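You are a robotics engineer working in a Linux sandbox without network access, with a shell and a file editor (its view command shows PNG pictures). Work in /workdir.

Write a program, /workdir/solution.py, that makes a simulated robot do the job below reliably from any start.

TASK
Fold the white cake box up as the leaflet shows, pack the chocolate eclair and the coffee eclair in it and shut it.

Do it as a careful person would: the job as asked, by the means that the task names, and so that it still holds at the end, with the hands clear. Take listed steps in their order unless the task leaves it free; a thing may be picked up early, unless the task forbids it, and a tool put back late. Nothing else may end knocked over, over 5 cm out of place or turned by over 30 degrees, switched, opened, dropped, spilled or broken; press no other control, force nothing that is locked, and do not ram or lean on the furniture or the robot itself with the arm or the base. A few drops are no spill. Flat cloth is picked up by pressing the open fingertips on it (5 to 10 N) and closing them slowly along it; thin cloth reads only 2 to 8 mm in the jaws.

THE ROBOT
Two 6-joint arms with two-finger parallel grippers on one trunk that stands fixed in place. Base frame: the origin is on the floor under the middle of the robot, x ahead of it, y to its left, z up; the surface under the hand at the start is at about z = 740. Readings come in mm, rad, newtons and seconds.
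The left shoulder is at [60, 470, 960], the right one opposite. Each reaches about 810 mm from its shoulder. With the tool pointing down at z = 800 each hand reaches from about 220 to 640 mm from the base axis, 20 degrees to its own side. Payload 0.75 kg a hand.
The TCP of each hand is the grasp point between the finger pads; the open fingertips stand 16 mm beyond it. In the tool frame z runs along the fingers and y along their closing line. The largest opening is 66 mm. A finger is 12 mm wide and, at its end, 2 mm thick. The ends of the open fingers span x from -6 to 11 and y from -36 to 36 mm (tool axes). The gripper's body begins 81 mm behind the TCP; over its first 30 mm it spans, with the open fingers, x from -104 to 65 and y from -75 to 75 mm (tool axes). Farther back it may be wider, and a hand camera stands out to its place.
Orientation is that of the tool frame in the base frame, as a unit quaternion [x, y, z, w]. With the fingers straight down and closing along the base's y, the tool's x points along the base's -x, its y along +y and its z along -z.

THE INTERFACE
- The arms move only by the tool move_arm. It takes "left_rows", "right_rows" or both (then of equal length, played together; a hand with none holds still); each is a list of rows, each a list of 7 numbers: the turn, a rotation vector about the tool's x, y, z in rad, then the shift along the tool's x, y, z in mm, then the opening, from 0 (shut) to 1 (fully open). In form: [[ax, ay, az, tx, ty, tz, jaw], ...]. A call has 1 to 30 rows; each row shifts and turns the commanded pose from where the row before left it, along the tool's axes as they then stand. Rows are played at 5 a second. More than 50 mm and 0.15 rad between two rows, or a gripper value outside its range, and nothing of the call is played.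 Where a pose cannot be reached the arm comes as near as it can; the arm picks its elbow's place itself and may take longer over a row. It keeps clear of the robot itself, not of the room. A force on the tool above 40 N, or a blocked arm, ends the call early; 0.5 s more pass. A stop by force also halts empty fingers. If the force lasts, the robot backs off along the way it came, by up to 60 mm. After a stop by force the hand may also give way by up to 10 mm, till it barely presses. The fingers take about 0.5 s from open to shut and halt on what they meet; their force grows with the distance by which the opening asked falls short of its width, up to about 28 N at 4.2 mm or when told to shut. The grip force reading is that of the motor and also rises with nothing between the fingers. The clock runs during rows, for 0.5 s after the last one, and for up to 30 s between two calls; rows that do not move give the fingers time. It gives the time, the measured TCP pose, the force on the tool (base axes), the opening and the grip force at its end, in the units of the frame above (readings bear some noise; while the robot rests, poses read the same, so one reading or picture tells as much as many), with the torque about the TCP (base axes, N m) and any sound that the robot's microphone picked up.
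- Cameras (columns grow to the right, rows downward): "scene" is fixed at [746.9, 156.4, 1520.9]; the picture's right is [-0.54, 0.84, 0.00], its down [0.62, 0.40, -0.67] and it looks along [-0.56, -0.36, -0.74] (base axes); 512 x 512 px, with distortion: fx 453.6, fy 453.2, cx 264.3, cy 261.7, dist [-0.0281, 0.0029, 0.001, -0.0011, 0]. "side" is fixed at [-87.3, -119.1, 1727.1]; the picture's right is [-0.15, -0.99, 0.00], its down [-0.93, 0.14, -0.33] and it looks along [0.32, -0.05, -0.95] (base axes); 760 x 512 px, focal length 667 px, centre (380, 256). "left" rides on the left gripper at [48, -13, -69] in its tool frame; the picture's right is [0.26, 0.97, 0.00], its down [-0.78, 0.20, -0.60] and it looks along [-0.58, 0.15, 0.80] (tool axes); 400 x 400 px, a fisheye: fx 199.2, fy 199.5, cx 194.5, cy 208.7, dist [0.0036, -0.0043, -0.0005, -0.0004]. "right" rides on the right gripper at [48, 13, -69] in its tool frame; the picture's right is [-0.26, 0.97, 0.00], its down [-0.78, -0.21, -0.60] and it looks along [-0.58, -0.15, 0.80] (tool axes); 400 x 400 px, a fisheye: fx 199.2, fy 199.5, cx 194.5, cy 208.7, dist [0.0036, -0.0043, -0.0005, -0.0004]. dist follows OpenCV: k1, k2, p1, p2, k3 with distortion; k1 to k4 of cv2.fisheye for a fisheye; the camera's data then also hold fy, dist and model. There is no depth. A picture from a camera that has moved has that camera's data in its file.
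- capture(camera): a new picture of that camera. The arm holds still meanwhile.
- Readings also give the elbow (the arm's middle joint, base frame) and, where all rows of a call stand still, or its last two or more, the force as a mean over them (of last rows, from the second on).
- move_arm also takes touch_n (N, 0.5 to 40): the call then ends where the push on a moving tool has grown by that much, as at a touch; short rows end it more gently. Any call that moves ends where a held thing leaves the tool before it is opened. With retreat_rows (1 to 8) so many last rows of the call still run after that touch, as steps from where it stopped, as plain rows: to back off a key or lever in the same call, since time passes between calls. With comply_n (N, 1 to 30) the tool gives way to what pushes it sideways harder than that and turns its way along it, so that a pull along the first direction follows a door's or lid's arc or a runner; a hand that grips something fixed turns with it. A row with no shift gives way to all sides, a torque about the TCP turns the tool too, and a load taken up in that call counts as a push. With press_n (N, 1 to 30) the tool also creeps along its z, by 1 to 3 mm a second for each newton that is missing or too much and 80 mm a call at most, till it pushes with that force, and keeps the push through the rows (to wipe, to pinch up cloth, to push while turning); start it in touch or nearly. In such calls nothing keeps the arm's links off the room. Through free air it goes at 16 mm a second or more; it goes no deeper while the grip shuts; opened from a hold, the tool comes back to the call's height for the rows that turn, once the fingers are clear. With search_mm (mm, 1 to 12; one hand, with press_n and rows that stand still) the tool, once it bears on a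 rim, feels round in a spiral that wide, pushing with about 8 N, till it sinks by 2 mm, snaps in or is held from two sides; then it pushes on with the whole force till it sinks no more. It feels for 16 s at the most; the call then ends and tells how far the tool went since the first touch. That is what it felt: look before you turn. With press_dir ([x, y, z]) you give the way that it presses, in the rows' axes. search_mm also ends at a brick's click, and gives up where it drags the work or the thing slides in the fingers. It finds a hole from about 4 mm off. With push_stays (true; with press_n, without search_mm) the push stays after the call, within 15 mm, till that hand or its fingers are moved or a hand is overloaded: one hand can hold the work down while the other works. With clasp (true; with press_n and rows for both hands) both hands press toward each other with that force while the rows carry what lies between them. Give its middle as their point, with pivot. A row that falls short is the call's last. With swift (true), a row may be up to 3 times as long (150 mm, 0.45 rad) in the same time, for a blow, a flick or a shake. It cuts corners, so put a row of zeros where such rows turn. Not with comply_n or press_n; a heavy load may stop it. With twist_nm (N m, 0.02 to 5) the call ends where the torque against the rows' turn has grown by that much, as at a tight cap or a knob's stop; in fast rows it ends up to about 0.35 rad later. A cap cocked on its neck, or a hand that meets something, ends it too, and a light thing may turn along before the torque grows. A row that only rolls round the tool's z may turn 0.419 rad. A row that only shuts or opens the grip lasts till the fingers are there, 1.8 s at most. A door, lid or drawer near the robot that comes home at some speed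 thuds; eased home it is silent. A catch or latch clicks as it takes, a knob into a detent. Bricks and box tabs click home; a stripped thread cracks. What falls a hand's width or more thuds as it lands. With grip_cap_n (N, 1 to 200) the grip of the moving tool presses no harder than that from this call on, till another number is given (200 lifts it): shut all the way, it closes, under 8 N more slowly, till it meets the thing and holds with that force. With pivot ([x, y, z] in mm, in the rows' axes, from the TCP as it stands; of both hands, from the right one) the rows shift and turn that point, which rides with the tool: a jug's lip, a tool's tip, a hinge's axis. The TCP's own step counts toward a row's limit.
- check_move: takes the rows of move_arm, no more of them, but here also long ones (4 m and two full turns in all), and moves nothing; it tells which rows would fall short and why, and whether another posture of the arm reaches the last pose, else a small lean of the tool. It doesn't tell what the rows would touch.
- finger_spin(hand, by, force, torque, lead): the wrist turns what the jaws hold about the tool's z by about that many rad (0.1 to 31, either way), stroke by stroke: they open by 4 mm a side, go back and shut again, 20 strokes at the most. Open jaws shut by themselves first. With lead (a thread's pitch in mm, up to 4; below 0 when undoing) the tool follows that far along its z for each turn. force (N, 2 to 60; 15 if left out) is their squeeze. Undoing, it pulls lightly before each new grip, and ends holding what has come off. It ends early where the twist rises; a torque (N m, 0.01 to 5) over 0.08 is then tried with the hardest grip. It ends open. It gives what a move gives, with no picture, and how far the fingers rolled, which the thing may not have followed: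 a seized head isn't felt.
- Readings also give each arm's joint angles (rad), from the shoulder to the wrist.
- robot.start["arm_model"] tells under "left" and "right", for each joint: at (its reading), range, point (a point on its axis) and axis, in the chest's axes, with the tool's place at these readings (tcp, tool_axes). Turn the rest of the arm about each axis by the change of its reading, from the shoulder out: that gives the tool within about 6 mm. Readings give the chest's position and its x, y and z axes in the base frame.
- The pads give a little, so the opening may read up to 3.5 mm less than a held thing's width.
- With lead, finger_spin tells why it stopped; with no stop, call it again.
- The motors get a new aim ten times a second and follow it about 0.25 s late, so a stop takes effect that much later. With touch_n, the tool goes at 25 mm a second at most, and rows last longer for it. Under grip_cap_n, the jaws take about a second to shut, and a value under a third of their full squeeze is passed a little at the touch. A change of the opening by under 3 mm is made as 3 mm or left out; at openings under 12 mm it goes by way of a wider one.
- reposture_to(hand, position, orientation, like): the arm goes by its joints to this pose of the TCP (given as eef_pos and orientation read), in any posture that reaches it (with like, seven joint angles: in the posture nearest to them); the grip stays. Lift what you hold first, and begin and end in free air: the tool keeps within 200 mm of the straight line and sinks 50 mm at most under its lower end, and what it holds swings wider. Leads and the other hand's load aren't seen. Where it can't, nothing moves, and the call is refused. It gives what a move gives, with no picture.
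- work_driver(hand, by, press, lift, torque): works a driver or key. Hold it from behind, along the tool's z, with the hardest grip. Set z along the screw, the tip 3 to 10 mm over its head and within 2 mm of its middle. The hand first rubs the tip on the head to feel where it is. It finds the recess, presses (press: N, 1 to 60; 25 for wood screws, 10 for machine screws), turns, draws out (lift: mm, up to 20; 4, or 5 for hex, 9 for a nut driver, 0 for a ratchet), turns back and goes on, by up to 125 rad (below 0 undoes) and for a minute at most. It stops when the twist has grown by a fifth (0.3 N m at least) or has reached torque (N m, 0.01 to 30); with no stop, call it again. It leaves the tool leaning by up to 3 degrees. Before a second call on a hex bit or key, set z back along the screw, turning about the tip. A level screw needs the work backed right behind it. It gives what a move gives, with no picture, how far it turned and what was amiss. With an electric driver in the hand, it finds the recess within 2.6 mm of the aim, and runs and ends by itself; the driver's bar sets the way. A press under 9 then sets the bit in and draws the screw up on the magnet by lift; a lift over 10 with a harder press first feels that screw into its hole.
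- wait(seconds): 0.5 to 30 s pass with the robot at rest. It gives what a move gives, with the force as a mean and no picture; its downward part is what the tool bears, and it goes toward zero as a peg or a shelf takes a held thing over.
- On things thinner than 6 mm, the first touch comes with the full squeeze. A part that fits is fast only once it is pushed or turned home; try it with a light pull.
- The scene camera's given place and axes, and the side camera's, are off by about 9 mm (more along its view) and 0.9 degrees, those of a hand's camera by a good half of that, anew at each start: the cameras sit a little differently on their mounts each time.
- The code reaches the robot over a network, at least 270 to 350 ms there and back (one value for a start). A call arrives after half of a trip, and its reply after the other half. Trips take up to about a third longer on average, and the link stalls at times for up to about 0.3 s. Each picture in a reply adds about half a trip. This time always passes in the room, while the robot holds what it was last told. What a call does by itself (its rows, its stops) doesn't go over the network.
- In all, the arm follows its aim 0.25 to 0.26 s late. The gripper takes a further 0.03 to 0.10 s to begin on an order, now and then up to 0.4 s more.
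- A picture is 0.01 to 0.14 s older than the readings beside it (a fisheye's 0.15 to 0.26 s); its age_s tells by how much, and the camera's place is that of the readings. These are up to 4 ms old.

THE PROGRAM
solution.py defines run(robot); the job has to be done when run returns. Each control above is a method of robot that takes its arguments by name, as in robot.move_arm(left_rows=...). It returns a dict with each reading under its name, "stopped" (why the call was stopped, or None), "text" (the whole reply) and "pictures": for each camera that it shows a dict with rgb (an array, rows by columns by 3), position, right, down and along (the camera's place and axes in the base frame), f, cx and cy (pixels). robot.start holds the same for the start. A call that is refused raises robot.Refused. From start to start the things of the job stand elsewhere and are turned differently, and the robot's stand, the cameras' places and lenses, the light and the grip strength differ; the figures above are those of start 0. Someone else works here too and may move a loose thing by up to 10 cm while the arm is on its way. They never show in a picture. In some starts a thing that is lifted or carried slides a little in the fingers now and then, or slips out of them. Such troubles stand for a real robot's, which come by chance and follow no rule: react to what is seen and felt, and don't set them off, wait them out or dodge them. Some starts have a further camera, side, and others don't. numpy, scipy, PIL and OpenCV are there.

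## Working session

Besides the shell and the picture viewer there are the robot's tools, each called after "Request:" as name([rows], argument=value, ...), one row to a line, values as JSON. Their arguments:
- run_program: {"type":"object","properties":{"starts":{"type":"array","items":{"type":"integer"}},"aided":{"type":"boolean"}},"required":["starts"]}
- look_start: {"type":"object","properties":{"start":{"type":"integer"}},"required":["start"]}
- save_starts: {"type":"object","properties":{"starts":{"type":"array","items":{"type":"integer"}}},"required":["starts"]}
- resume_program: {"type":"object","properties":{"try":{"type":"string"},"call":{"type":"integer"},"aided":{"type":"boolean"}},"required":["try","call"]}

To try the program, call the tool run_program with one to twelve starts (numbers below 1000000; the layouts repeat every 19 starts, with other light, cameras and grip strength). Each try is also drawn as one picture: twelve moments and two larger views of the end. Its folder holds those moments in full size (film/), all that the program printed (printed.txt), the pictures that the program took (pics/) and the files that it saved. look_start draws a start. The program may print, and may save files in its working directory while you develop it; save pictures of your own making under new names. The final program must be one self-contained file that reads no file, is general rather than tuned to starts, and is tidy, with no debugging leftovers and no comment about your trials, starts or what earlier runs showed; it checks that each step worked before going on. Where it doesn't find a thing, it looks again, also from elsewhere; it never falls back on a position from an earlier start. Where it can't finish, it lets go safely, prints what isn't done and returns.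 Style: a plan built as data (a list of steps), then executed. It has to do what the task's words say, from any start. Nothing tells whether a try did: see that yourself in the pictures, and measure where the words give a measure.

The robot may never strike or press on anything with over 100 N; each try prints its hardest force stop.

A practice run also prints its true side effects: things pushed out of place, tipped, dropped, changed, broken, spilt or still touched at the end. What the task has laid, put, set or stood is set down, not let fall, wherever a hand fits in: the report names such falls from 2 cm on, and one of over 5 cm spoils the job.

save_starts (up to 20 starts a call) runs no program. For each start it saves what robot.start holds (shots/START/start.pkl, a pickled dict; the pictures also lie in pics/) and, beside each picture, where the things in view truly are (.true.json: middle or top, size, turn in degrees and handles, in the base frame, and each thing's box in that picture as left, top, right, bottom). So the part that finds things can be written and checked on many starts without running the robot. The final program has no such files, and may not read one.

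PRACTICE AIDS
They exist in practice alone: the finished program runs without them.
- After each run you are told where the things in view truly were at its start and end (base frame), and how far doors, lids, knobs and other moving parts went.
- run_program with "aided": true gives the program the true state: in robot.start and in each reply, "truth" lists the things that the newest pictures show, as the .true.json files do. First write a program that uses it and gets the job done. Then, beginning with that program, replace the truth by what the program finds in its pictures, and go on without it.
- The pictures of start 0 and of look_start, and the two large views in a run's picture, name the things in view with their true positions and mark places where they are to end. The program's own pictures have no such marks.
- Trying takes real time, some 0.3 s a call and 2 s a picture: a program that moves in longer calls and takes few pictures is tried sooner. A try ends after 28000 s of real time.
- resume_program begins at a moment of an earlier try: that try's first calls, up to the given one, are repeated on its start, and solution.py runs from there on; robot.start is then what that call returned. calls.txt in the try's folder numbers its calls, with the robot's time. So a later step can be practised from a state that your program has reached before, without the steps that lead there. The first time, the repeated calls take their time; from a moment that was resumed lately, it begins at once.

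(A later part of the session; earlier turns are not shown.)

View /workdir/v/m.png

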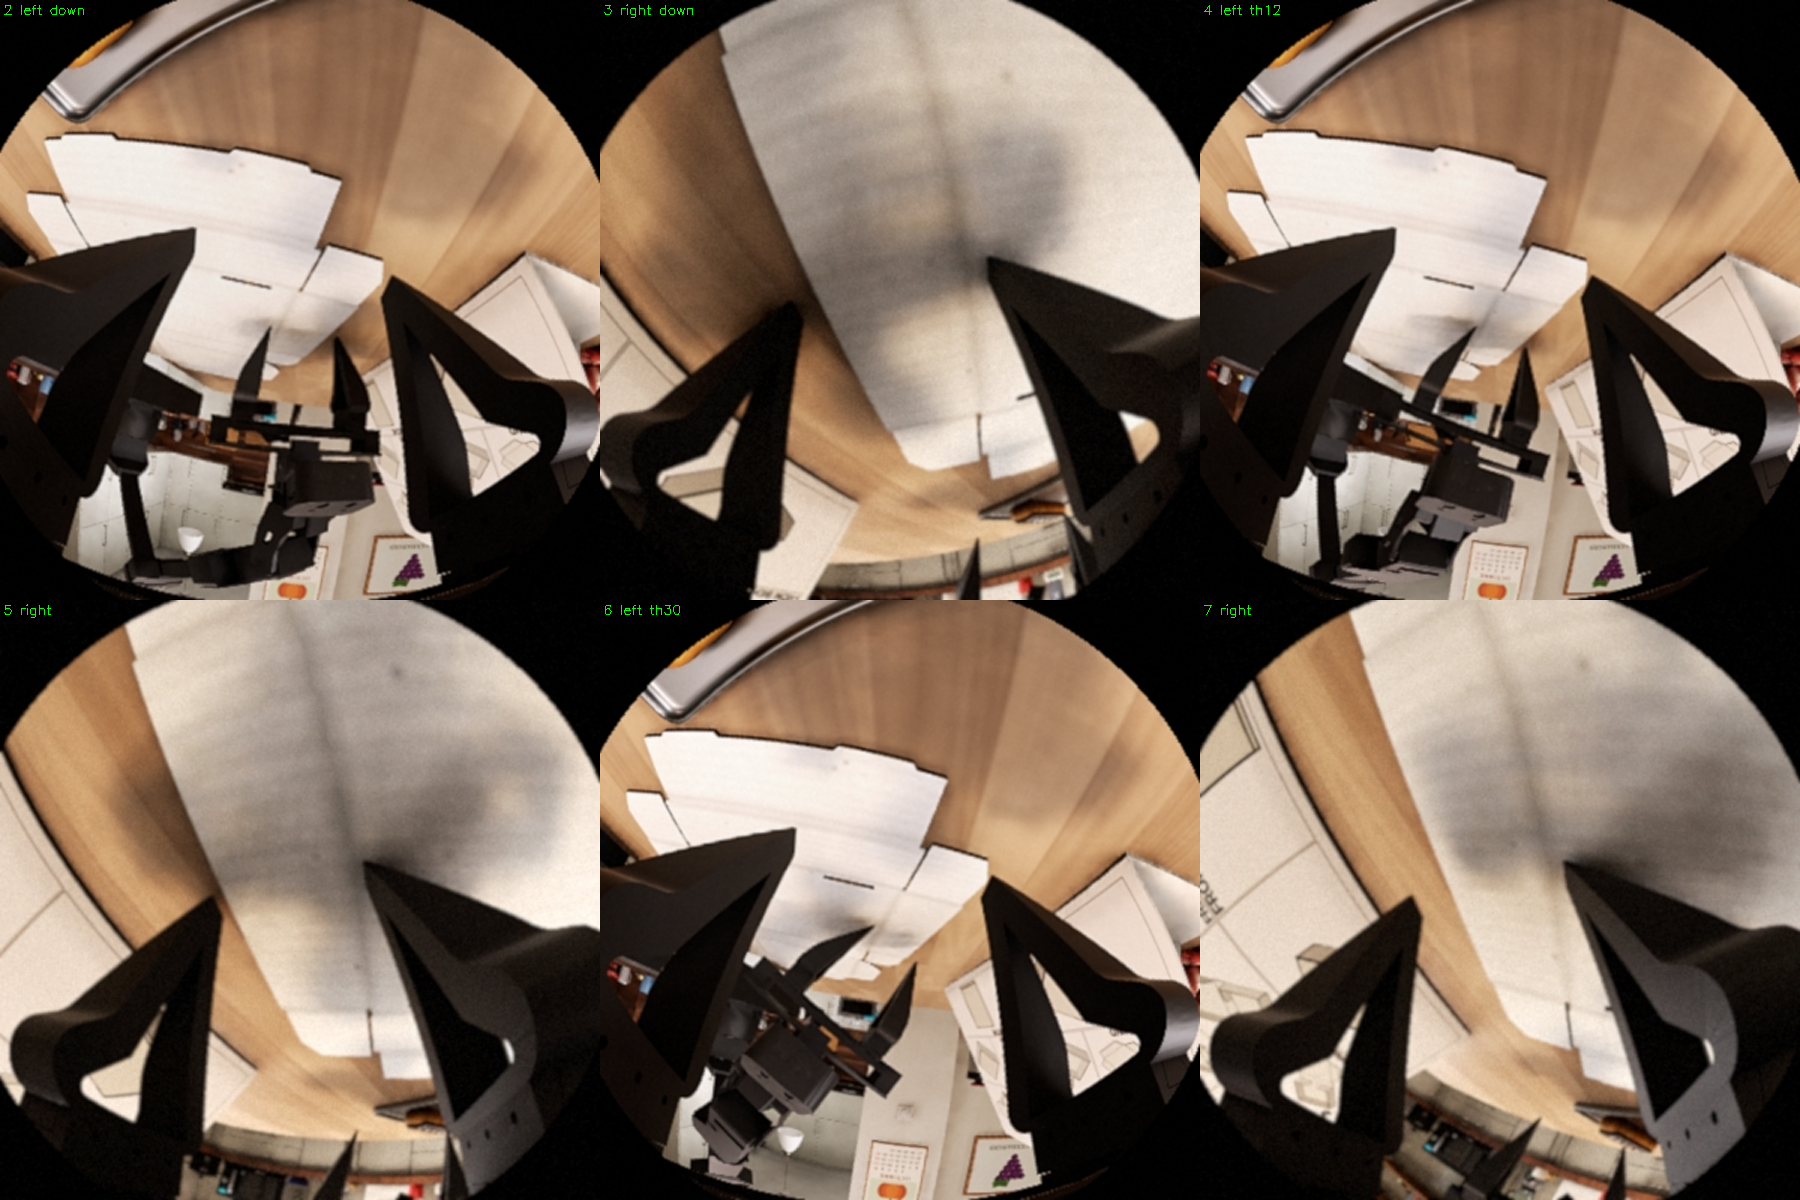

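```bash
cd /workdir && ls -la . dev && wc -l dev/*.py && cat dev/kin.py dev/cam.py dev/model.py
```

```text
.:
total 72
drwxr-xr-x  8 agent agent  4096 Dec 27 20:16 .
drwxr-xr-x 22 root  root   4096 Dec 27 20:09 ..
drwxr-xr-x  2 agent agent  4096 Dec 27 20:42 dev
drwxr-xr-x  2 agent agent  4096 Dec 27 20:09 pics
drwxr-xr-x 10 agent agent  4096 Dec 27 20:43 runs
drwxr-xr-x 21 agent agent  4096 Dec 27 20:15 shots
-rw-r--r--  1 agent agent 34326 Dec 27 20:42 solution.py
drwxr-xr-x  3 agent agent  4096 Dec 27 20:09 start0
drwxr-xr-x  2 agent agent  4096 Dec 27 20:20 v

dev:
total 116
drwxr-xr-x 2 agent agent 4096 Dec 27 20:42 .
drwxr-xr-x 8 agent agent 4096 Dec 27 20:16 ..
-rw-r--r-- 1 agent agent 3740 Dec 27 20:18 arm0.py
-rw-r--r-- 1 agent agent 1739 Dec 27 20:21 cal0.py
-rw-r--r-- 1 agent agent 9182 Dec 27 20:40 calib.py
-rw-r--r-- 1 agent agent 1659 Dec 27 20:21 cam.py
-rw-r--r-- 1 agent agent 2728 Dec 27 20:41 dbg.py
-rw-r--r-- 1 agent agent 1082 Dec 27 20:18 e1.py
-rw-r--r-- 1 agent agent 1966 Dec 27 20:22 e2.py
-rw-r--r-- 1 agent agent 1251 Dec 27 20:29 e3.py
-rw-r--r-- 1 agent agent 1031 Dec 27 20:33 e4.py
-rw-r--r-- 1 agent agent   25 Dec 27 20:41 e5.py
-rw-r--r-- 1 agent agent  956 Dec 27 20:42 e6.py
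-rw-r--r-- 1 agent agent 3295 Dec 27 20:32 fing.py
-rw-r--r-- 1 agent agent 2994 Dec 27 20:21 fit0.py
-rw-r--r-- 1 agent agent  225 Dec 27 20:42 h.py
-rw-r--r-- 1 agent agent 2648 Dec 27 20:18 kin.py
-rw-r--r-- 1 agent agent  723 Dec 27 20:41 mk.py
-rw-r--r-- 1 agent agent 2558 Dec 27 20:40 model.py
-rw-r--r-- 1 agent agent 1027 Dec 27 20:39 mont.py
-rw-r--r-- 1 agent agent 1376 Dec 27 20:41 prep.py
-rw-r--r-- 1 agent agent 6276 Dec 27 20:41 rig.py
-rw-r--r-- 1 agent agent 1776 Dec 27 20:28 trk.py
-rw-r--r-- 1 agent agent 1324 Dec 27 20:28 trk2.py
-rw-r--r-- 1 agent agent 1052 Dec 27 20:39 trk3.py
-rw-r--r-- 1 agent agent 1603 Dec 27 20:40 util.py
   84 dev/arm0.py
   26 dev/cal0.py
  198 dev/calib.py
   39 dev/cam.py
   46 dev/dbg.py
   18 dev/e1.py
   35 dev/e2.py
   23 dev/e3.py
   20 dev/e4.py
    2 dev/e5.py
   17 dev/e6.py
   47 dev/fing.py
   47 dev/fit0.py
    3 dev/h.py
   85 dev/kin.py
   11 dev/mk.py
   50 dev/model.py
   19 dev/mont.py
   25 dev/prep.py
  148 dev/rig.py
   25 dev/trk.py
   22 dev/trk2.py
   15 dev/trk3.py
   29 dev/util.py
 1034 total
import numpy as np
import cv2
from scipy.spatial.transform import Rotation, Slerp

TABLE = 740.0
SHOULDER = {"left": np.array([60.0, 470.0, 960.0]), "right": np.array([60.0, -470.0, 960.0])}
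MIRROR = {"left": np.array([-1, 1, 1, -1, 1, -1.0]), "right": np.ones(6)}
Q_LOW = np.array([-3.054, -1.815, 0.035, -3.054, -1.833, -3.054])
Q_HIGH = np.array([3.054, 1.222, 3.107, 3.054, 2.199, 3.054])
X, Y, Z = np.eye(3)


def rot(vector):
    return cv2.Rodrigues(np.asarray(vector, float))[0]


def rotvec(matrix):
    return Rotation.from_matrix(matrix).as_rotvec()


def pose(R=np.eye(3), p=(0, 0, 0)):
    T = np.eye(4)
    T[:3, :3], T[:3, 3] = R, p
    return T


def inv(T):
    return pose(T[:3, :3].T, -T[:3, :3].T @ T[:3, 3])


def apply(T, points):
    return np.asarray(points, float) @ T[:3, :3].T + T[:3, 3]


def unit(v):
    v = np.asarray(v, float)
    return v / np.linalg.norm(v)


FLANGE = rot(Y * np.pi / 2)


def chain(hand, q):
    """Tool pose, and the points and axes of the six joints."""
    q = np.asarray(q) * MIRROR[hand]
    R1 = rot(Z * q[0])
    R2 = R1 @ rot(Y * q[1])
    R3 = R2 @ rot(Y * (q[2] - np.pi / 2))
    R4 = R3 @ rot(X * q[3])
    R5 = R4 @ rot(Y * q[4])
    R6 = R5 @ rot(X * q[5])
    shoulder = SHOULDER[hand]
    elbow = shoulder + R2 @ [60, 0, 300]
    wrist = elbow + R3 @ [300, 0, 0]
    points = np.array([shoulder, shoulder, elbow, wrist, wrist, wrist])
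    axes = np.array([Z, R1[:, 1], R1[:, 1], R3[:, 0], R4[:, 1], R5[:, 0]]) * MIRROR[hand][:, None]
    return pose(R6 @ FLANGE, wrist + R5 @ [199.7, 0, 0]), points, axes


def forward(hand, q):
    return chain(hand, q)[0]


def jacobian(hand, q):
    T, points, axes = chain(hand, q)
    return np.vstack([np.cross(axes, T[:3, 3] - points).T, axes.T])


def inverse(hand, T):
    """Elbow-up joint angles for a tool pose, or None where it is out of reach."""
    w = T[:3, 3] - 199.7 * T[:3, 2] - SHOULDER[hand]
    yaw = np.arctan2(w[1], w[0])
    r = np.hypot(w[0], w[1])
    d = np.hypot(r, w[2])
    upper, bend = np.hypot(60, 300), np.arctan2(60, 300)
    if d > upper + 299.5:
        return None
    lift = np.arccos((upper ** 2 + d ** 2 - 300 ** 2) / (2 * upper * d))
    knee = np.arccos((upper ** 2 + 300 ** 2 - d ** 2) / (2 * upper * 300))
    q2 = np.pi / 2 - np.arctan2(w[2], r) - lift - bend
    q3 = np.pi - knee + bend
    M = (rot(Z * yaw) @ rot(Y * (q2 + q3 - np.pi / 2))).T @ T[:3, :3] @ FLANGE.T
    q = np.array([yaw, q2, q3, np.arctan2(M[1, 0], -M[2, 0]), np.arccos(np.clip(M[0, 0], -1, 1)),
                  np.arctan2(M[0, 1], M[0, 2])]) * MIRROR[hand]
    return q if np.all(q > Q_LOW) and np.all(q < Q_HIGH) else None


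def camera_pose(picture):
    R = np.array([picture["right"], picture["down"], picture["along"]], float).T
    u, _, vt = np.linalg.svd(R)
    return pose(u @ vt, picture["position"])


def project(picture, points):
    """Pixels of points given in the camera's own frame."""
    x, y, z = np.moveaxis(np.asarray(points, float), -1, 0)
    k = picture.get("dist", np.zeros(5))
    if picture.get("model") == "fisheye":
        r = np.maximum(np.hypot(x, y), 1e-9)
        t = np.arctan2(r, z)
        t2 = np.minimum(t, 1.5) ** 2
        s = t * (1 + t2 * (k[0] + t2 * (k[1] + t2 * (k[2] + t2 * k[3])))) / r
        a, b = x * s, y * s
    else:
        z = np.maximum(z, 1e-3)
        x, y = np.clip(x / z, -1.5, 1.5), np.clip(y / z, -1.5, 1.5)
        r2 = x * x + y * y
        s = 1 + r2 * (k[0] + r2 * (k[1] + r2 * k[4]))
        a = x * s + 2 * k[2] * x * y + k[3] * (r2 + 2 * x * x)
        b = y * s + k[2] * (r2 + 2 * y * y) + 2 * k[3] * x * y
    return np.stack([picture["cx"] + picture["f"] * a, picture["cy"] + picture.get("fy", picture["f"]) * b], -1)


def rays(picture, pixels):
    """Unit rays in the camera's own frame."""
    pixels = np.asarray(pixels, float).reshape(-1, 1, 2)
    K = np.array([[picture["f"], 0, picture["cx"]], [0, picture.get("fy", picture["f"]), picture["cy"]], [0, 0, 1]])
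    k = np.asarray(picture.get("dist", np.zeros(5)), float)
    if picture.get("model") == "fisheye":
        flat = cv2.fisheye.undistortPoints(pixels, K, k)
    else:
        flat = cv2.undistortPoints(pixels, K, k)
    d = np.column_stack([flat.reshape(-1, 2), np.ones(len(flat))])
    return d / np.linalg.norm(d, axis=1, keepdims=True)


# The blank, flat, in the box frame: u across (away from the robot), v toward the front wall.
BOARD = 3.0
HALF_PANELS = {
    # name: (parent, hinge point, hinge axis, outline of the half at u > 0)
    "base": (None, None, None, [(0, 86.6), (81.5, 86.6), (81.5, -86.6), (0, -86.6)]),
    "front": ("base", (0, 86.6), X, [(0, 135.6), (81.5, 135.6), (81.5, 86.6), (0, 86.6)]),
    "top": ("front", (0, 135.6), X, [(0, 142.3), (79, 142.3), (79, 135.6), (0, 135.6)]),
    "inner": ("top", (0, 142.3), X, [(0, 188.5), (27, 188.5), (29, 192), (61, 192), (63, 188.5),
                                     (76.3, 188.5), (79, 142.3), (0, 142.3)]),
    "back": ("base", (0, -86.6), -X, [(0, -86.6), (81.5, -86.6), (81.5, -135.5), (0, -135.5)]),
    "lid": ("back", (0, -135.5), -X, [(0, -135.5), (77.2, -135.5), (77.2, -299.1), (0, -299.1)]),
    "flap": ("lid", (0, -299.1), -X, [(0, -299.1), (72, -299.1), (60, -339), (0, -339)]),
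}
PAIRED_PANELS = {
    "side": ("base", (81.5, 0), -Y, [(81.5, 83.3), (130.5, 83.3), (130.5, -83.3), (81.5, -83.3)]),
    "front ear": ("side", (0, 83.3), X, [(84.5, 83.3), (84.5, 142), (118, 142), (129, 122), (129, 83.3)]),
    "back ear": ("side", (0, -83.3), -X, [(84.5, -83.3), (129, -83.3), (129, -119), (118, -139.5),
                                          (84.5, -139.5)]),
    "wing": ("lid", (77.2, 0), -Y, [(77.2, -142), (87, -146), (97, -156), (108, -171), (117, -187),
                                    (117, -277), (77.2, -292)]),
}
SIDES = {"far": 1, "near": -1}


def build_panels():
    panels = {}
    for name, (parent, point, axis, half) in HALF_PANELS.items():
        panels[name] = (parent, point, axis, np.array(half[1:-1] + [(-u, v) for u, v in half[-2:0:-1]], float))
    for side, sign in SIDES.items():
        for name, (parent, point, axis, outline) in PAIRED_PANELS.items():
            panels[f"{side} {name}"] = (f"{side} side" if parent == "side" else parent, (point[0] * sign, point[1]),
                                        axis * [1, sign, 1], np.array(outline[::sign], float) * [sign, 1])
    return panels


PANELS = build_panels()


def panel_poses(angles):
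    """For each panel, where its flat points get to (box frame) at these crease angles in degrees."""
    poses = {}
    for name, (parent, point, axis, _) in PANELS.items():
        if parent is None:
            poses[name] = np.eye(4)
        else:
            R, c = rot(axis * np.radians(angles.get(name, 0.0))), np.array([*point, BOARD / 2])
            poses[name] = poses[parent] @ pose(R, c - R @ c)
    return poses
```

```bash
cd /workdir && cat dev/rig.py dev/dbg.py dev/prep.py dev/h.py dev/e6.py dev/mk.py
```

```text
HANDS = ("left", "right")
SPAN = 66.0
DOWN = np.diag([-1.0, 1.0, -1.0])


class GiveUp(Exception):
    pass


def down(yaw=0.0, lean=(0.0, 0.0)):
    """Fingers down, turned by yaw about the vertical, then swung by so many degrees to point toward lean."""
    return rot(np.cross(np.radians([lean[0], lean[1], 0.0]), Z)) @ rot(Z * np.radians(yaw)) @ DOWN


def between(A, B, t):
    return pose(A[:3, :3] @ rot(rotvec(A[:3, :3].T @ B[:3, :3]) * t), A[:3, 3] + (B[:3, 3] - A[:3, 3]) * t)


def apart(A, B):
    return np.linalg.norm(B[:3, 3] - A[:3, 3]), np.linalg.norm(rotvec(A[:3, :3].T @ B[:3, :3]))


def shifted(T, by):
    return pose(T[:3, :3], T[:3, 3] + by)


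class Arm:
    """One arm: its calibration, and the commands that bring the true fingertips to a pose."""

    def __init__(self, name):
        self.name = name
        self.offsets, self.mount = np.zeros(6), MOUNT[name]
        self.q = self.command = self.aim = None
        self.gap = self.width = SPAN
        self.way, self.trim = np.zeros(6), np.zeros(6)

    def tip(self):
        return forward(self.name, self.q + self.offsets) @ TIP

    def camera(self):
        return forward(self.name, self.q + self.offsets) @ self.mount

    def joints_for(self, T):
        q = inverse(self.name, T @ inv(TIP))
        return None if q is None else q - self.offsets

    def slack(self, q):
        """By how much each joint sags under the arm's weight, and by how much friction holds it back."""
        T, points, axes = chain(self.name, q)
        hand = T[:3, 3] - 100 * T[:3, 2]
        lever = lambda p, j: axes[j] @ np.cross(Z, p - points[j]) / 1000
        shoulder = 0.6 * lever(points[2], 1) + 0.8 * lever(points[3], 1) + lever(hand, 1)
        elbow = 0.8 * lever(points[3], 2) + lever(hand, 2)
        sag = [0, -1.32 * shoulder, -0.4 * elbow, -6 * lever(hand, 3), -3 * lever(hand, 4), 0]
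        return np.radians(sag), np.radians([0.1, 0.08 + 0.68 * shoulder, 0.3, 0.1, 0.11, 0.1])

    def row(self, T, gap):
        q, before = self.joints_for(T), self.joints_for(self.aim)
        if q is None:
            raise GiveUp(f"the {self.name} hand cannot reach {T[:3, 3].round()}")
        if before is not None:
            self.way = np.clip(self.way + (q - before) / np.radians(0.12), -1, 1)
        sag, friction = self.slack(q)
        command = forward(self.name, q + sag + friction * self.way + self.trim)
        step = untwist(inv(self.command) @ command)
        self.command, self.aim, self.gap = command, T, gap
        return [float(x) for x in (*step, np.clip(gap / SPAN, 0, 1))]

    def course(self, stops, step, turn):
        """Evenly spaced poses and openings through the stops, each a pose or a pose with an opening."""
        A, gap, out = self.aim, self.gap, []
        for stop in stops:
            B, to = stop if isinstance(stop, tuple) else (stop, gap)
            distance, angle = apart(A, B)
            count = int(np.ceil(max(distance / step, angle / turn, abs(to - gap) / 22, 1) - 1e-6))
            out += [(between(A, B, k / count), gap + (to - gap) * k / count) for k in range(1, count + 1)]
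            A, gap = B, to
        return out


class Rig:
    """The robot, moved by the poses of its fingertips."""

    def __init__(self, robot):
        self.robot = robot
        self.arms = {name: Arm(name) for name in HANDS}
        self.reading = {}
        self.note(robot.start)

    def note(self, reply):
        self.reading = {**self.reading, **reply}
        for name, arm in self.arms.items():
            if f"{name}_joint angles" in reply:
                arm.q = np.delete(np.array(reply[f"{name}_joint angles"], float), 2)
                arm.width = reply[f"{name}_grip_width"]
        return reply

    def call(self, control, **arguments):
        return self.note(getattr(self.robot, control)(**arguments))

    def look(self, camera):
        return self.call("capture", camera=camera)["pictures"][camera]

    def anchor(self, hand, rise=0.0):
        """Gives the arm an absolute command near where it is, so that the commanded pose is known."""
        arm = self.arms[hand]
        T = shifted(forward(hand, arm.q + arm.slack(arm.q)[0]), Z * rise)
        self.call("reposture_to", hand=hand, position=T[:3, 3].tolist(),
                  orientation=Rotation.from_matrix(T[:3, :3]).as_quat().tolist())
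        arm.command, arm.aim, arm.way, arm.trim = T, arm.tip(), np.zeros(6), np.zeros(6)

    def play(self, courses, rest=1, **options):
        """Plays lists of (pose, opening), one row each, for one hand or both. False if it was stopped."""
        count = max(len(c) for c in courses.values()) + rest
        for first in range(0, count, 30):
            rows = {f"{hand}_rows": [self.arms[hand].row(*c[min(k, len(c) - 1)])
                                     for k in range(first, min(count, first + 30))] for hand, c in courses.items()}
            reply = self.call("move_arm", **rows, **options)
            if reply["stopped"]:
                print("stopped:", reply["stopped"])
                for hand in courses:
                    arm = self.arms[hand]
                    arm.command, arm.aim = forward(hand, arm.q + arm.slack(arm.q)[0]), arm.tip()
                    arm.way, arm.trim = np.zeros(6), np.zeros(6)
                return False
        return True

    def go(self, hand, *stops, step=28.0, turn=0.09, rest=1, **options):
        return self.play({hand: self.arms[hand].course(stops, step, turn)}, rest, **options)

    def go_both(self, left, right, step=28.0, turn=0.09, rest=1, **options):
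        return self.play({"left": self.arms["left"].course(left, step, turn),
                          "right": self.arms["right"].course(right, step, turn)}, rest, **options)

    def error(self, hand):
        arm = self.arms[hand]
        return arm.tip()[:3, 3] - arm.aim[:3, 3]

    def settle(self, hand, tolerance=1.5, tries=2):
        """In free air: trims the command till the fingertips are where they were sent."""
        arm = self.arms[hand]
        for _ in range(tries):
            if np.linalg.norm(self.error(hand)) < tolerance:
                break
            arm.trim = np.clip(arm.trim + 0.8 * (arm.joints_for(arm.aim) - arm.q), -0.02, 0.02)
            self.go(hand, arm.aim)

import pickle, base64, copy
np.set_printoptions(suppress=True, precision=1, linewidth=220)
LOG = []
SHORT = {'left side':'far side','right side':'near side','left front ear':'far front ear','right front ear':'near front ear','left back ear':'far back ear','right back ear':'near back ear','left lid wing':'far wing','right lid wing':'near wing','front wall':'front','wall top':'top','inner wall':'inner','back wall':'back','lid flap':'flap','white cake box':'box'}
class Dev(Rig):
    def __init__(s, robot):
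        s.truth = {}; s.n = 0; s.tag = ''; s.mem = {}
        super().__init__(robot)
        if STATE:
            st = pickle.loads(base64.b64decode(STATE))
            for h in HANDS: s.arms[h].__dict__.update(st['arms'][h])
            s.truth = {**st['truth'], **s.truth}; s.n = st['n']; s.mem = st['mem']
    def note(s, r):
        for t in r.get('truth') or []:
            n = t['name'].replace('white cake box ', ''); s.truth[SHORT.get(n, n)] = dict(t, n=s.n)
        return super().note(r)
    def call(s, control, **kw):
        s.n += 1
        r = super().call(control, **kw)
        e = dict(kind='pic' if control == 'capture' else 'move', n=s.n, tag=s.tag, r={k: v for k, v in s.reading.items() if k not in ('pictures', 'truth', 'text')}, truth=dict(s.truth),
                 arms={h: copy.deepcopy(a.__dict__) for h, a in s.arms.items()}, mem=copy.deepcopy(s.mem))
        if control == 'capture': e.update(cam=kw['camera'], pic=r['pictures'][kw['camera']])
        elif 'sound' in r.get('text','') or 'click' in r.get('text',''): print('   SOUND', [l for l in r['text'].split('\n') if 'sound' in l or 'click' in l])
        LOG.append(e)
        return r
    def pic(s, cam, tag=''):
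        s.tag = tag; return s.look(cam)
    def mark(s, name):
        s.call('wait', seconds=0.5); print(f'MARK {name} call {s.n}')
    def tbox(s):
        b = s.truth['box']; return flat_pose([b['centre'][0], b['centre'][1], np.radians(b['yaw'] + 180)])
    def tang(s):
        return {n: t['now'] for n, t in s.truth.items() if 'now' in t}
    def say(s, tag, *hands):
        B = s.mem.get('B', s.tbox()); b = s.truth['box']
        out = f'[{s.n}] {tag}: '
        for h in hands:
            a = s.arms[h]; out += f"{h[0]} tip {(inv(B) @ a.tip())[:3, 3]} err {B[:3,:3].T @ s.error(h)} w {a.width} g {s.reading[h + '_finger_force']} F {B[:3,:3].T @ s.reading[h + '_wrist_force']} "
        print(out + '| ' + ' '.join(f"{n}={t['now']:.0f}{'' if t['n'] == s.n else '?'}" for n, t in sorted(s.truth.items()) if 'now' in t and abs(t['now']) > 0.4) + f" | box {b['centre']} {b['yaw']} t{b['tilt']}")

def run(robot):
    try:
        main(Dev(robot))
    finally:
        pickle.dump(LOG, open('log.pkl', 'wb'))

PARK = {'left': pose(down(), [300, 330, 980]), 'right': pose(down(), [300, -380, 980])}
def prep(g, hands=HANDS):
    for h in HANDS: g.anchor(h)
    g.go_both([PARK['left']], [PARK['right']])
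    B = g.tbox(); mounts = {}; views = []
    for h, sg in (('right', -1), ('left', 1)):
        if h not in hands: continue
        shots = []
        for u, v, z, yaw, lean in [(30,-30 if sg<0 else 60,170,0,(-25,-10*sg)),(0,20*sg,120,-50*sg,(-10,-10*sg)),(0,40*sg,120,40*sg,(-15,-10*sg)),(-10,0,100,-90*sg,(0,-25*sg)),(-40,90*sg,80,0,(10,0))]:
            T = B @ pose(down(yaw, lean), [u, v, z])
            if g.arms[h].joints_for(T) is None: print('skip', h, u, v, z); continue
            g.go(h, T, rest=3); shots.append((g.pic(h, 'cal'), g.arms[h].q))
        g.go(h, PARK[h])
        mounts[h] = fit_mount(h, [(p, SPAN) for p, q in shots])
        for p, q in shots:
            T, H, n = fit_blank(p, inv(forward(h, q) @ MOUNT[h] @ twist(mounts[h][0])) @ B)
            if n > 90: views.append((h, q, T, H, 0))
            else: print('poor view', h, n)
    arms, places = calibrate(mounts, views, [B])
    for h in arms:
        a = g.arms[h]; a.offsets, a.mount = arms[h]; a.aim = a.tip(); print(h, np.degrees(a.offsets))
    g.mem['B'] = places[0]; g.mem['dB'] = places[0] @ inv(B)
    print('box', flat_coordinates(places[0]) - flat_coordinates(B))
    g.mark('prep')
def fing(B, R, p, sign, gap):
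    """hand pose (and gap) that puts the inner face's tip of the finger on the tool's sign*y side at p (box frame)"""
    return (B @ pose(R, np.array(p, float) - R[:, 1] * sign * gap / 2), gap)
def main(g):
    B = g.mem['B']; h = 'right'
    g.go('left', B @ pose(down(-90, (0, -30)), [60, 190, 50]))
    g.pic('left'); g.pic('scene')
    # inner finger is the +y one
    f = lambda u, z, th, gap: fing(B, down(90, (th, 0)), (u, 0, z), 1, gap)
    g.go(h, f(75, 60, -2.6, 66)); g.go(h, f(75, 12, -2.6, 66), step=10); g.settle(h); g.say('above', h)
    for z in (6, 3, 0, -3, -5):
        g.go(h, f(75, z, -2.6, 66), step=3); g.say(f'z{z}', h)
    g.pic('left', 'down'); g.pic('right', 'down')
    for gap in (60, 56, 53):
        g.go(h, f(75, -5, -2.6, gap), step=2, rest=2); g.say(f'gap{gap}', h)
    for th in (2, 6, 12, 20, 30):
        g.go(h, f(75, -5, th, 53 if th < 10 else 50), turn=0.04, rest=1); g.say(f'th{th}', h)
        if th in (12, 30): g.pic('left', f'th{th}'); g.pic('right')
    g.go(h, f(75, -5, 30, 66), rest=3); g.say('open', h)
    g.go(h, f(75, 80, 30, 66), rest=3); g.say('up', h); g.pic('left'); g.pic('scene'); g.say('')
# usage: mk.py exp.py [run call]
import sys,pickle,glob,base64,os
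D='/workdir/dev/'
parts=[p for p in 'kin cam model calib rig see'.split() if os.path.exists(D+p+'.py')]
src=''.join(open(D+p+'.py').read() for p in parts)
state=''
if len(sys.argv)>2:
    a=sys.argv[2].split('.'); run=sorted(glob.glob(f'/workdir/runs/{int(a[0]):03d}_'+(f'start{a[1]}' if len(a)>1 else '*')))[0]
    e=[l for l in pickle.load(open(run+'/log.pkl','rb')) if l['n']==int(sys.argv[3])][0]
    state=base64.b64encode(pickle.dumps({k:e[k] for k in('arms','truth','n','mem')})).decode(); print(run)
open('/workdir/solution.py','w').write(src+f'\nSTATE={state!r}\n'+open(D+'dbg.py').read()+''.join(open(D+f).read() for f in sys.argv[1].split(',')))
```

```bash
cd /workdir && cat dev/calib.py dev/util.py dev/mont.py
```

```text
OUTLINE = [[(0, 188.5), (27, 188.5)], [(29, 192), (61, 192)], [(63, 188.5), (76.3, 188.5), (79, 142)],
           [(84.5, 142), (118, 142), (129, 122), (129, 83.3)], [(130.5, 83.3), (130.5, -83.3)],
           [(129, -83.3), (129, -119), (118, -139.5), (84.5, -139.5)],
           [(77, -142), (87, -146), (97, -156), (108, -171), (117, -187), (117, -277), (77, -292)],
           [(72, -299), (60, -339), (0, -339)], [(27, 77), (63, 77)], [(63, 82), (27, 82)]]


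def outline_samples(step=4.0):
    """Points on the flat blank's rim, with the outward direction at each."""
    points, outward = [], []
    for line in OUTLINE:
        for a, b in zip(np.array(line, float), np.array(line[1:], float)):
            length = np.linalg.norm(b - a)
            d = (b - a) / length
            count = max(1, int((length - 3) / step))
            for t in 1.5 + (np.arange(count) + 0.5) / count * (length - 3):
                for sign in (1, -1):
                    points.append([sign * (a + d * t)[0], (a + d * t)[1], BOARD])
                    outward.append([-sign * d[1], d[0], 0])
    return np.array(points), np.array(outward)


RIM, RIM_OUT = outline_samples()


def twist(x):
    return pose(rot(x[:3]), x[3:])


def untwist(T):
    return np.r_[rotvec(T[:3, :3]), T[:3, 3]]


def sample(image, pixels):
    return cv2.remap(image, pixels[..., 0].astype("f4"), pixels[..., 1].astype("f4"), cv2.INTER_LINEAR)


def edge_normals(picture, T, points, along, outward):
    """Pixels of edge points, and the picture's unit normals there, pointing outward."""
    px = project(picture, apply(T, points))
    t = project(picture, apply(T, points + along)) - px
    n = t[:, ::-1] * [1, -1] / np.maximum(np.linalg.norm(t, axis=1, keepdims=True), 1e-9)
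    side = ((project(picture, apply(T, points + outward)) - px) * n).sum(1)
    return px, n * np.where(side < 0, -1, 1)[:, None]


def in_view(picture, T, points, px):
    height, width = picture["rgb"].shape[:2]
    ok = (apply(T, points)[:, 2] > 10) & (px.min(1) > 3) & (px[:, 0] < width - 4) & (px[:, 1] < height - 4)
    if picture.get("model") == "fisheye":
        ok &= np.hypot(px[:, 0] - picture["cx"], px[:, 1] - picture["cy"]) < 205
    return ok


def best_step(strength, offsets):
    """Place and height of each row's peak, to a fraction of a sample."""
    k = np.clip(strength.argmax(1), 1, strength.shape[1] - 2)
    a, b, c = (strength[np.arange(len(k)), k + d] for d in (-1, 0, 1))
    shift = np.clip(0.5 * (a - c) / np.minimum(a - 2 * b + c, -1e-6), -1, 1)
    return offsets[k] + shift * (offsets[1] - offsets[0]), b


def solve(residuals, x, steps, rounds=4):
    """Gauss-Newton with difference quotients; returns the estimate and its information matrix."""
    for _ in range(rounds):
        r = residuals(x)
        J = np.column_stack([(residuals(x + np.eye(len(x))[i] * steps[i]) - r) / steps[i] for i in range(len(x))])
        H = J.T @ J
        x = x - np.linalg.solve(H + 1e-9 * np.eye(len(x)), J.T @ r)
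    return x, H


POSE_STEPS = np.array([1e-4] * 3 + [1e-2] * 3)


def fit_blank(picture, T, reaches=(20, 12, 6, 3, 2), spread=(0.08, 20)):
    """Refines T (box frame to camera frame) on the flat blank's rim.

    Returns T, the information on a twist in the camera's frame, and the number of rim points that fit."""
    rgb = cv2.GaussianBlur(picture["rgb"].astype("f4"), (0, 0), 0.7)
    blue, red = np.log(rgb[..., 2] + 10), np.ascontiguousarray(rgb[..., 0])
    x, sigma = np.zeros(6), np.repeat(spread, 3)
    for reach in reaches:
        now = twist(x) @ T
        px, n = edge_normals(picture, now, RIM, np.cross(Z, RIM_OUT), RIM_OUT)
        s = np.arange(-reach - 2, reach + 2.1, 0.5)
        grid = px[:, None] + n[:, None] * s[None, :, None]
        b, r = sample(blue, grid), sample(red, grid)
        white = (np.minimum(r[:, :-4], r[:, 4:]) > 45) & (b[:, :-4] > np.log(r[:, :-4] + 10) - 0.4)
        strength = np.minimum(b[:, :-4] - b[:, 4:], 0.8) * white * np.exp(-0.5 * (s[2:-2] / reach) ** 2)
        offset, height = best_step(strength, s[2:-2])
        found = (height > 0.1) & in_view(picture, now, RIM, px)
        target = px + n * offset[:, None]
        miss = lambda x: ((project(picture, apply(twist(x) @ T, RIM)) - target) * n).sum(1)
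        for _ in range(4):
            weight = found / (1 + (miss(x) / max(0.6, reach / 4)) ** 2) / max(1.0, reach / 3)
            x, H = solve(lambda x: np.r_[miss(x) * weight, x / sigma], x, POSE_STEPS, 1)
    return twist(x) @ T, H, int((found & (np.abs(miss(x)) < 1.2)).sum())


MOUNT = {"left": pose(rot(np.radians([-31.2, -23.98, 72.42])), [48, -12.7, -70]),
         "right": pose(rot(np.radians([-25.7, -33.38, 100.82])), [48, 12.7, -70])}
MOUNT_SPREAD = np.array([0.005, 0.005, 0.006, 3.5, 3.5, 7.0])
TIP = pose(p=[4.0, 0, 16])


def finger_edges(width):
    """Points on the fingers' silhouette near their tips (tool frame), with the edge's way and its outside."""
    rows = []
    for sign in (1, -1):
        flip, gap = np.array([1, sign, 1]), width / 2 + 0.2
        for t in np.linspace(0.2, 0.8, 5):
            rows.append(flip * np.array([[8.85 - 9.65 * t, gap, 16], [1, 0, 0], [0, -1, 0.3]]))
        for t in np.linspace(4, 44, 11):
            rows.append(flip * np.array([[-0.8 - 0.36 * t, gap + 0.1 * t, 16 - t], [-0.36, 0.1, -1], [-0.3, -1, 0]]))
        for t in np.linspace(3, 30, 10):
            rows.append(flip * np.array([[8.85 + 0.206 * t, gap + 2.15 + 0.417 * t, 16 - t],
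                                         [0.206, 0.417, -1], [1, 0.3, 0.5]]))
    return np.moveaxis(np.array(rows), 1, 0)


def fit_mount(hand, shots):
    """The camera's seat on the hand as the fingers' outline tells it: a twist and its information."""
    grey = [cv2.GaussianBlur(picture["rgb"].max(2).astype("f4"), (0, 0), 0.6) for picture, _ in shots]
    edges = [finger_edges(width) for _, width in shots]

    def look(x, reach):
        T, found = inv(MOUNT[hand] @ twist(x)), []
        for (picture, _), image, edge in zip(shots, grey, edges):
            px, n = edge_normals(picture, T, *edge)
            s = np.arange(-reach - 1.5, reach + 1.6, 0.25)
            v = sample(image, px[:, None] + n[:, None] * s[None, :, None])
            offset, height = best_step((v[:, 12:] - v[:, :-12]) * (v[:, :-12] < 100), s[6:-6])
            found.append((px + n * offset[:, None], n, height > 40))
        return found

    def miss(x, found):
        T = inv(MOUNT[hand] @ twist(x))
        return np.concatenate([((project(shot[0], apply(T, edge[0])) - target) * n).sum(1) * ok
                               for shot, edge, (target, n, ok) in zip(shots, edges, found)])

    x = np.zeros(6)
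    for reach in (24, 14, 8, 4, 2, 2):
        found = look(x, reach)
        for _ in range(4):
            weight = 1 / (1 + (miss(x, found) / max(0.6, reach / 3)) ** 2) / max(1.0, reach / 3) / len(shots) ** 0.5
            x, H = solve(lambda x: np.r_[miss(x, found) * weight * 1.5, x / MOUNT_SPREAD], x, POSE_STEPS, 1)
    return x, H


OFFSET_SPREAD = np.radians([1.2, 1.2, 1.5, 2.5, 2.5, 2.5])
JOINT_NOISE = np.radians([0.1, 0.12, 0.15, 0.2, 0.2, 0.25])


def root(H):
    values, vectors = np.linalg.eigh(H)
    return (vectors * np.sqrt(np.maximum(values, 0))).T


def flat_pose(x):
    return pose(rot(Z * x[2]), [x[0], x[1], TABLE])


def flat_coordinates(T):
    return np.array([T[0, 3], T[1, 3], np.arctan2(T[1, 0], T[0, 0])])


def calibrate(mounts, views, places):
    """Joint offsets and camera seats of both arms and the blank's places, from the views of the flat blank.

    mounts: hand -> (twist, information); views: (hand, joint angles, T, information, index of the place)."""
    hands = list(mounts)
    terms = []
    for hand, q, T, H, place in views:
        C = forward(hand, q) @ MOUNT[hand]
        G = np.column_stack([untwist(inv(forward(hand, q + e * 1e-4) @ MOUNT[hand]) @ C) / 1e-4 for e in np.eye(6)])
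        covariance = np.linalg.inv(H) * 2 + (G * JOINT_NOISE ** 2) @ G.T
        terms.append((12 * hands.index(hand), hand, q, inv(T), root(np.linalg.inv(covariance)), place))
    first = 12 * len(hands)
    start = np.concatenate([np.r_[np.zeros(6), mounts[h][0]] for h in hands] + [flat_coordinates(B) for B in places])
    seats = [root(mounts[h][1]) for h in hands]

    def residuals(x):
        out = [(x[first:] - start[first:]) / np.tile([15, 15, 0.05], len(places))]
        for i, seat in enumerate(seats):
            out += [x[12 * i:12 * i + 6] / OFFSET_SPREAD, seat @ (x - start)[12 * i + 6:12 * i + 12]]
        for i, hand, q, seen, weight, place in terms:
            C = forward(hand, q + x[i:i + 6]) @ MOUNT[hand] @ twist(x[i + 6:i + 12])
            r = weight @ untwist(inv(C) @ flat_pose(x[first + 3 * place:]) @ seen)
            out.append(r / (1 + r @ r / 25) ** 0.25)
        return np.concatenate(out)

    steps = np.concatenate([np.r_[[1e-4] * 6, POSE_STEPS]] * len(hands) + [[1e-2, 1e-2, 1e-4]] * len(places))
    x, _ = solve(residuals, start, steps, 5)
    arms = {h: (x[12 * i:12 * i + 6], MOUNT[h] @ twist(x[12 * i + 6:12 * i + 12])) for i, h in enumerate(hands)}
    return arms, [flat_pose(x[first + 3 * i:]) for i in range(len(places))]
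import pickle,glob,json,sys
exec(open('/workdir/dev/kin.py').read()); exec(open('/workdir/dev/cam.py').read())
np.set_printoptions(suppress=True,linewidth=200,precision=2)
def rundir(n):
    a=str(n).split('.'); return sorted(glob.glob(f'/workdir/runs/{int(a[0]):03d}_'+(f'start{a[1]}' if len(a)>1 else '*')))[0]
def load(n):
    run=rundir(n)
    return pickle.load(open(run+'/log.pkl','rb'))
def pics(n): return [l for l in load(n) if l['kind']=='pic']
def truth(s):
    things={}
    for f in glob.glob(f'/workdir/shots/{s}/pics/*.true.json'):
        for t in json.load(open(f))['things']: things[t['name'].replace('white cake box ','')]=t
    return things
def start(s): return pickle.load(open(f'/workdir/shots/{s}/start.pkl','rb'))
def boxpose(t):
    b=t['white cake box']; c=np.array(b['centre'],float); a=np.radians(b['yaw']+180)
    return pose(rot(Z*a),[c[0],c[1],740])
def rectify(p,T,u0,u1,v0,v1,s=2,z=3):
    # T: box -> camera ; image rows: u decreasing, cols: v decreasing
    U,V=np.meshgrid(np.arange(u1,u0,-1/s),np.arange(v1,v0,-1/s),indexing='ij')
    px=project(p,apply(T,np.stack([U,V,U*0+z],-1))).astype('f4')
    return cv2.remap(p['rgb'][:,:,::-1].copy(),px[...,0],px[...,1],cv2.INTER_CUBIC)
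exec(open('/workdir/dev/model.py').read()); exec(open('/workdir/dev/calib.py').read())
def draw(p,T,P,good=None,S=2):
    im=cv2.resize(p['rgb'][:,:,::-1],None,fx=S,fy=S,interpolation=cv2.INTER_CUBIC)
    for i,q in enumerate(project(p,apply(T,P))):
        cv2.circle(im,tuple(((q+.5)*S-.5).round().astype(int)),1,(0,200,0) if good is None or good[i] else (0,0,255),-1)
    return im
import sys,pickle,glob,cv2,numpy as np
# usage: mont.py run [sel] [cols] [size]
a=sys.argv[1].split('.'); run=sorted(glob.glob(f'/workdir/runs/{int(a[0]):03d}_'+(f'start{a[1]}' if len(a)>1 else '*')))[0]
L=[l for l in pickle.load(open(run+'/log.pkl','rb')) if l['kind']=='pic']
sel=sys.argv[2] if len(sys.argv)>2 else ':'
idx=list(range(len(L)))
idx=eval(f'idx[{sel}]') if ':' in sel else [int(i) for i in sel.split(',')]
cols=int(sys.argv[3]) if len(sys.argv)>3 else 4
S=int(sys.argv[4]) if len(sys.argv)>4 else 400
ims=[]
for i in idx:
    l=L[i]; im=l['pic']['rgb'][:,:,::-1].copy()
    if im.shape[1]>im.shape[0]:
        m=(im.shape[1]-im.shape[0])//2; im=im[:,m:m+im.shape[0]]
    im=cv2.resize(im,(S,S),interpolation=cv2.INTER_CUBIC if S>im.shape[0] else cv2.INTER_AREA)
    cv2.putText(im,f"{i} {l['cam']} {l['tag']}",(3,14),0,0.45,(0,255,0),1); ims.append(im)
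while len(ims)%cols: ims.append(ims[0]*0)
cv2.imwrite('/workdir/v/m.png',np.vstack([np.hstack(ims[i:i+cols]) for i in range(0,len(ims),cols)]))
print(len(L))
```

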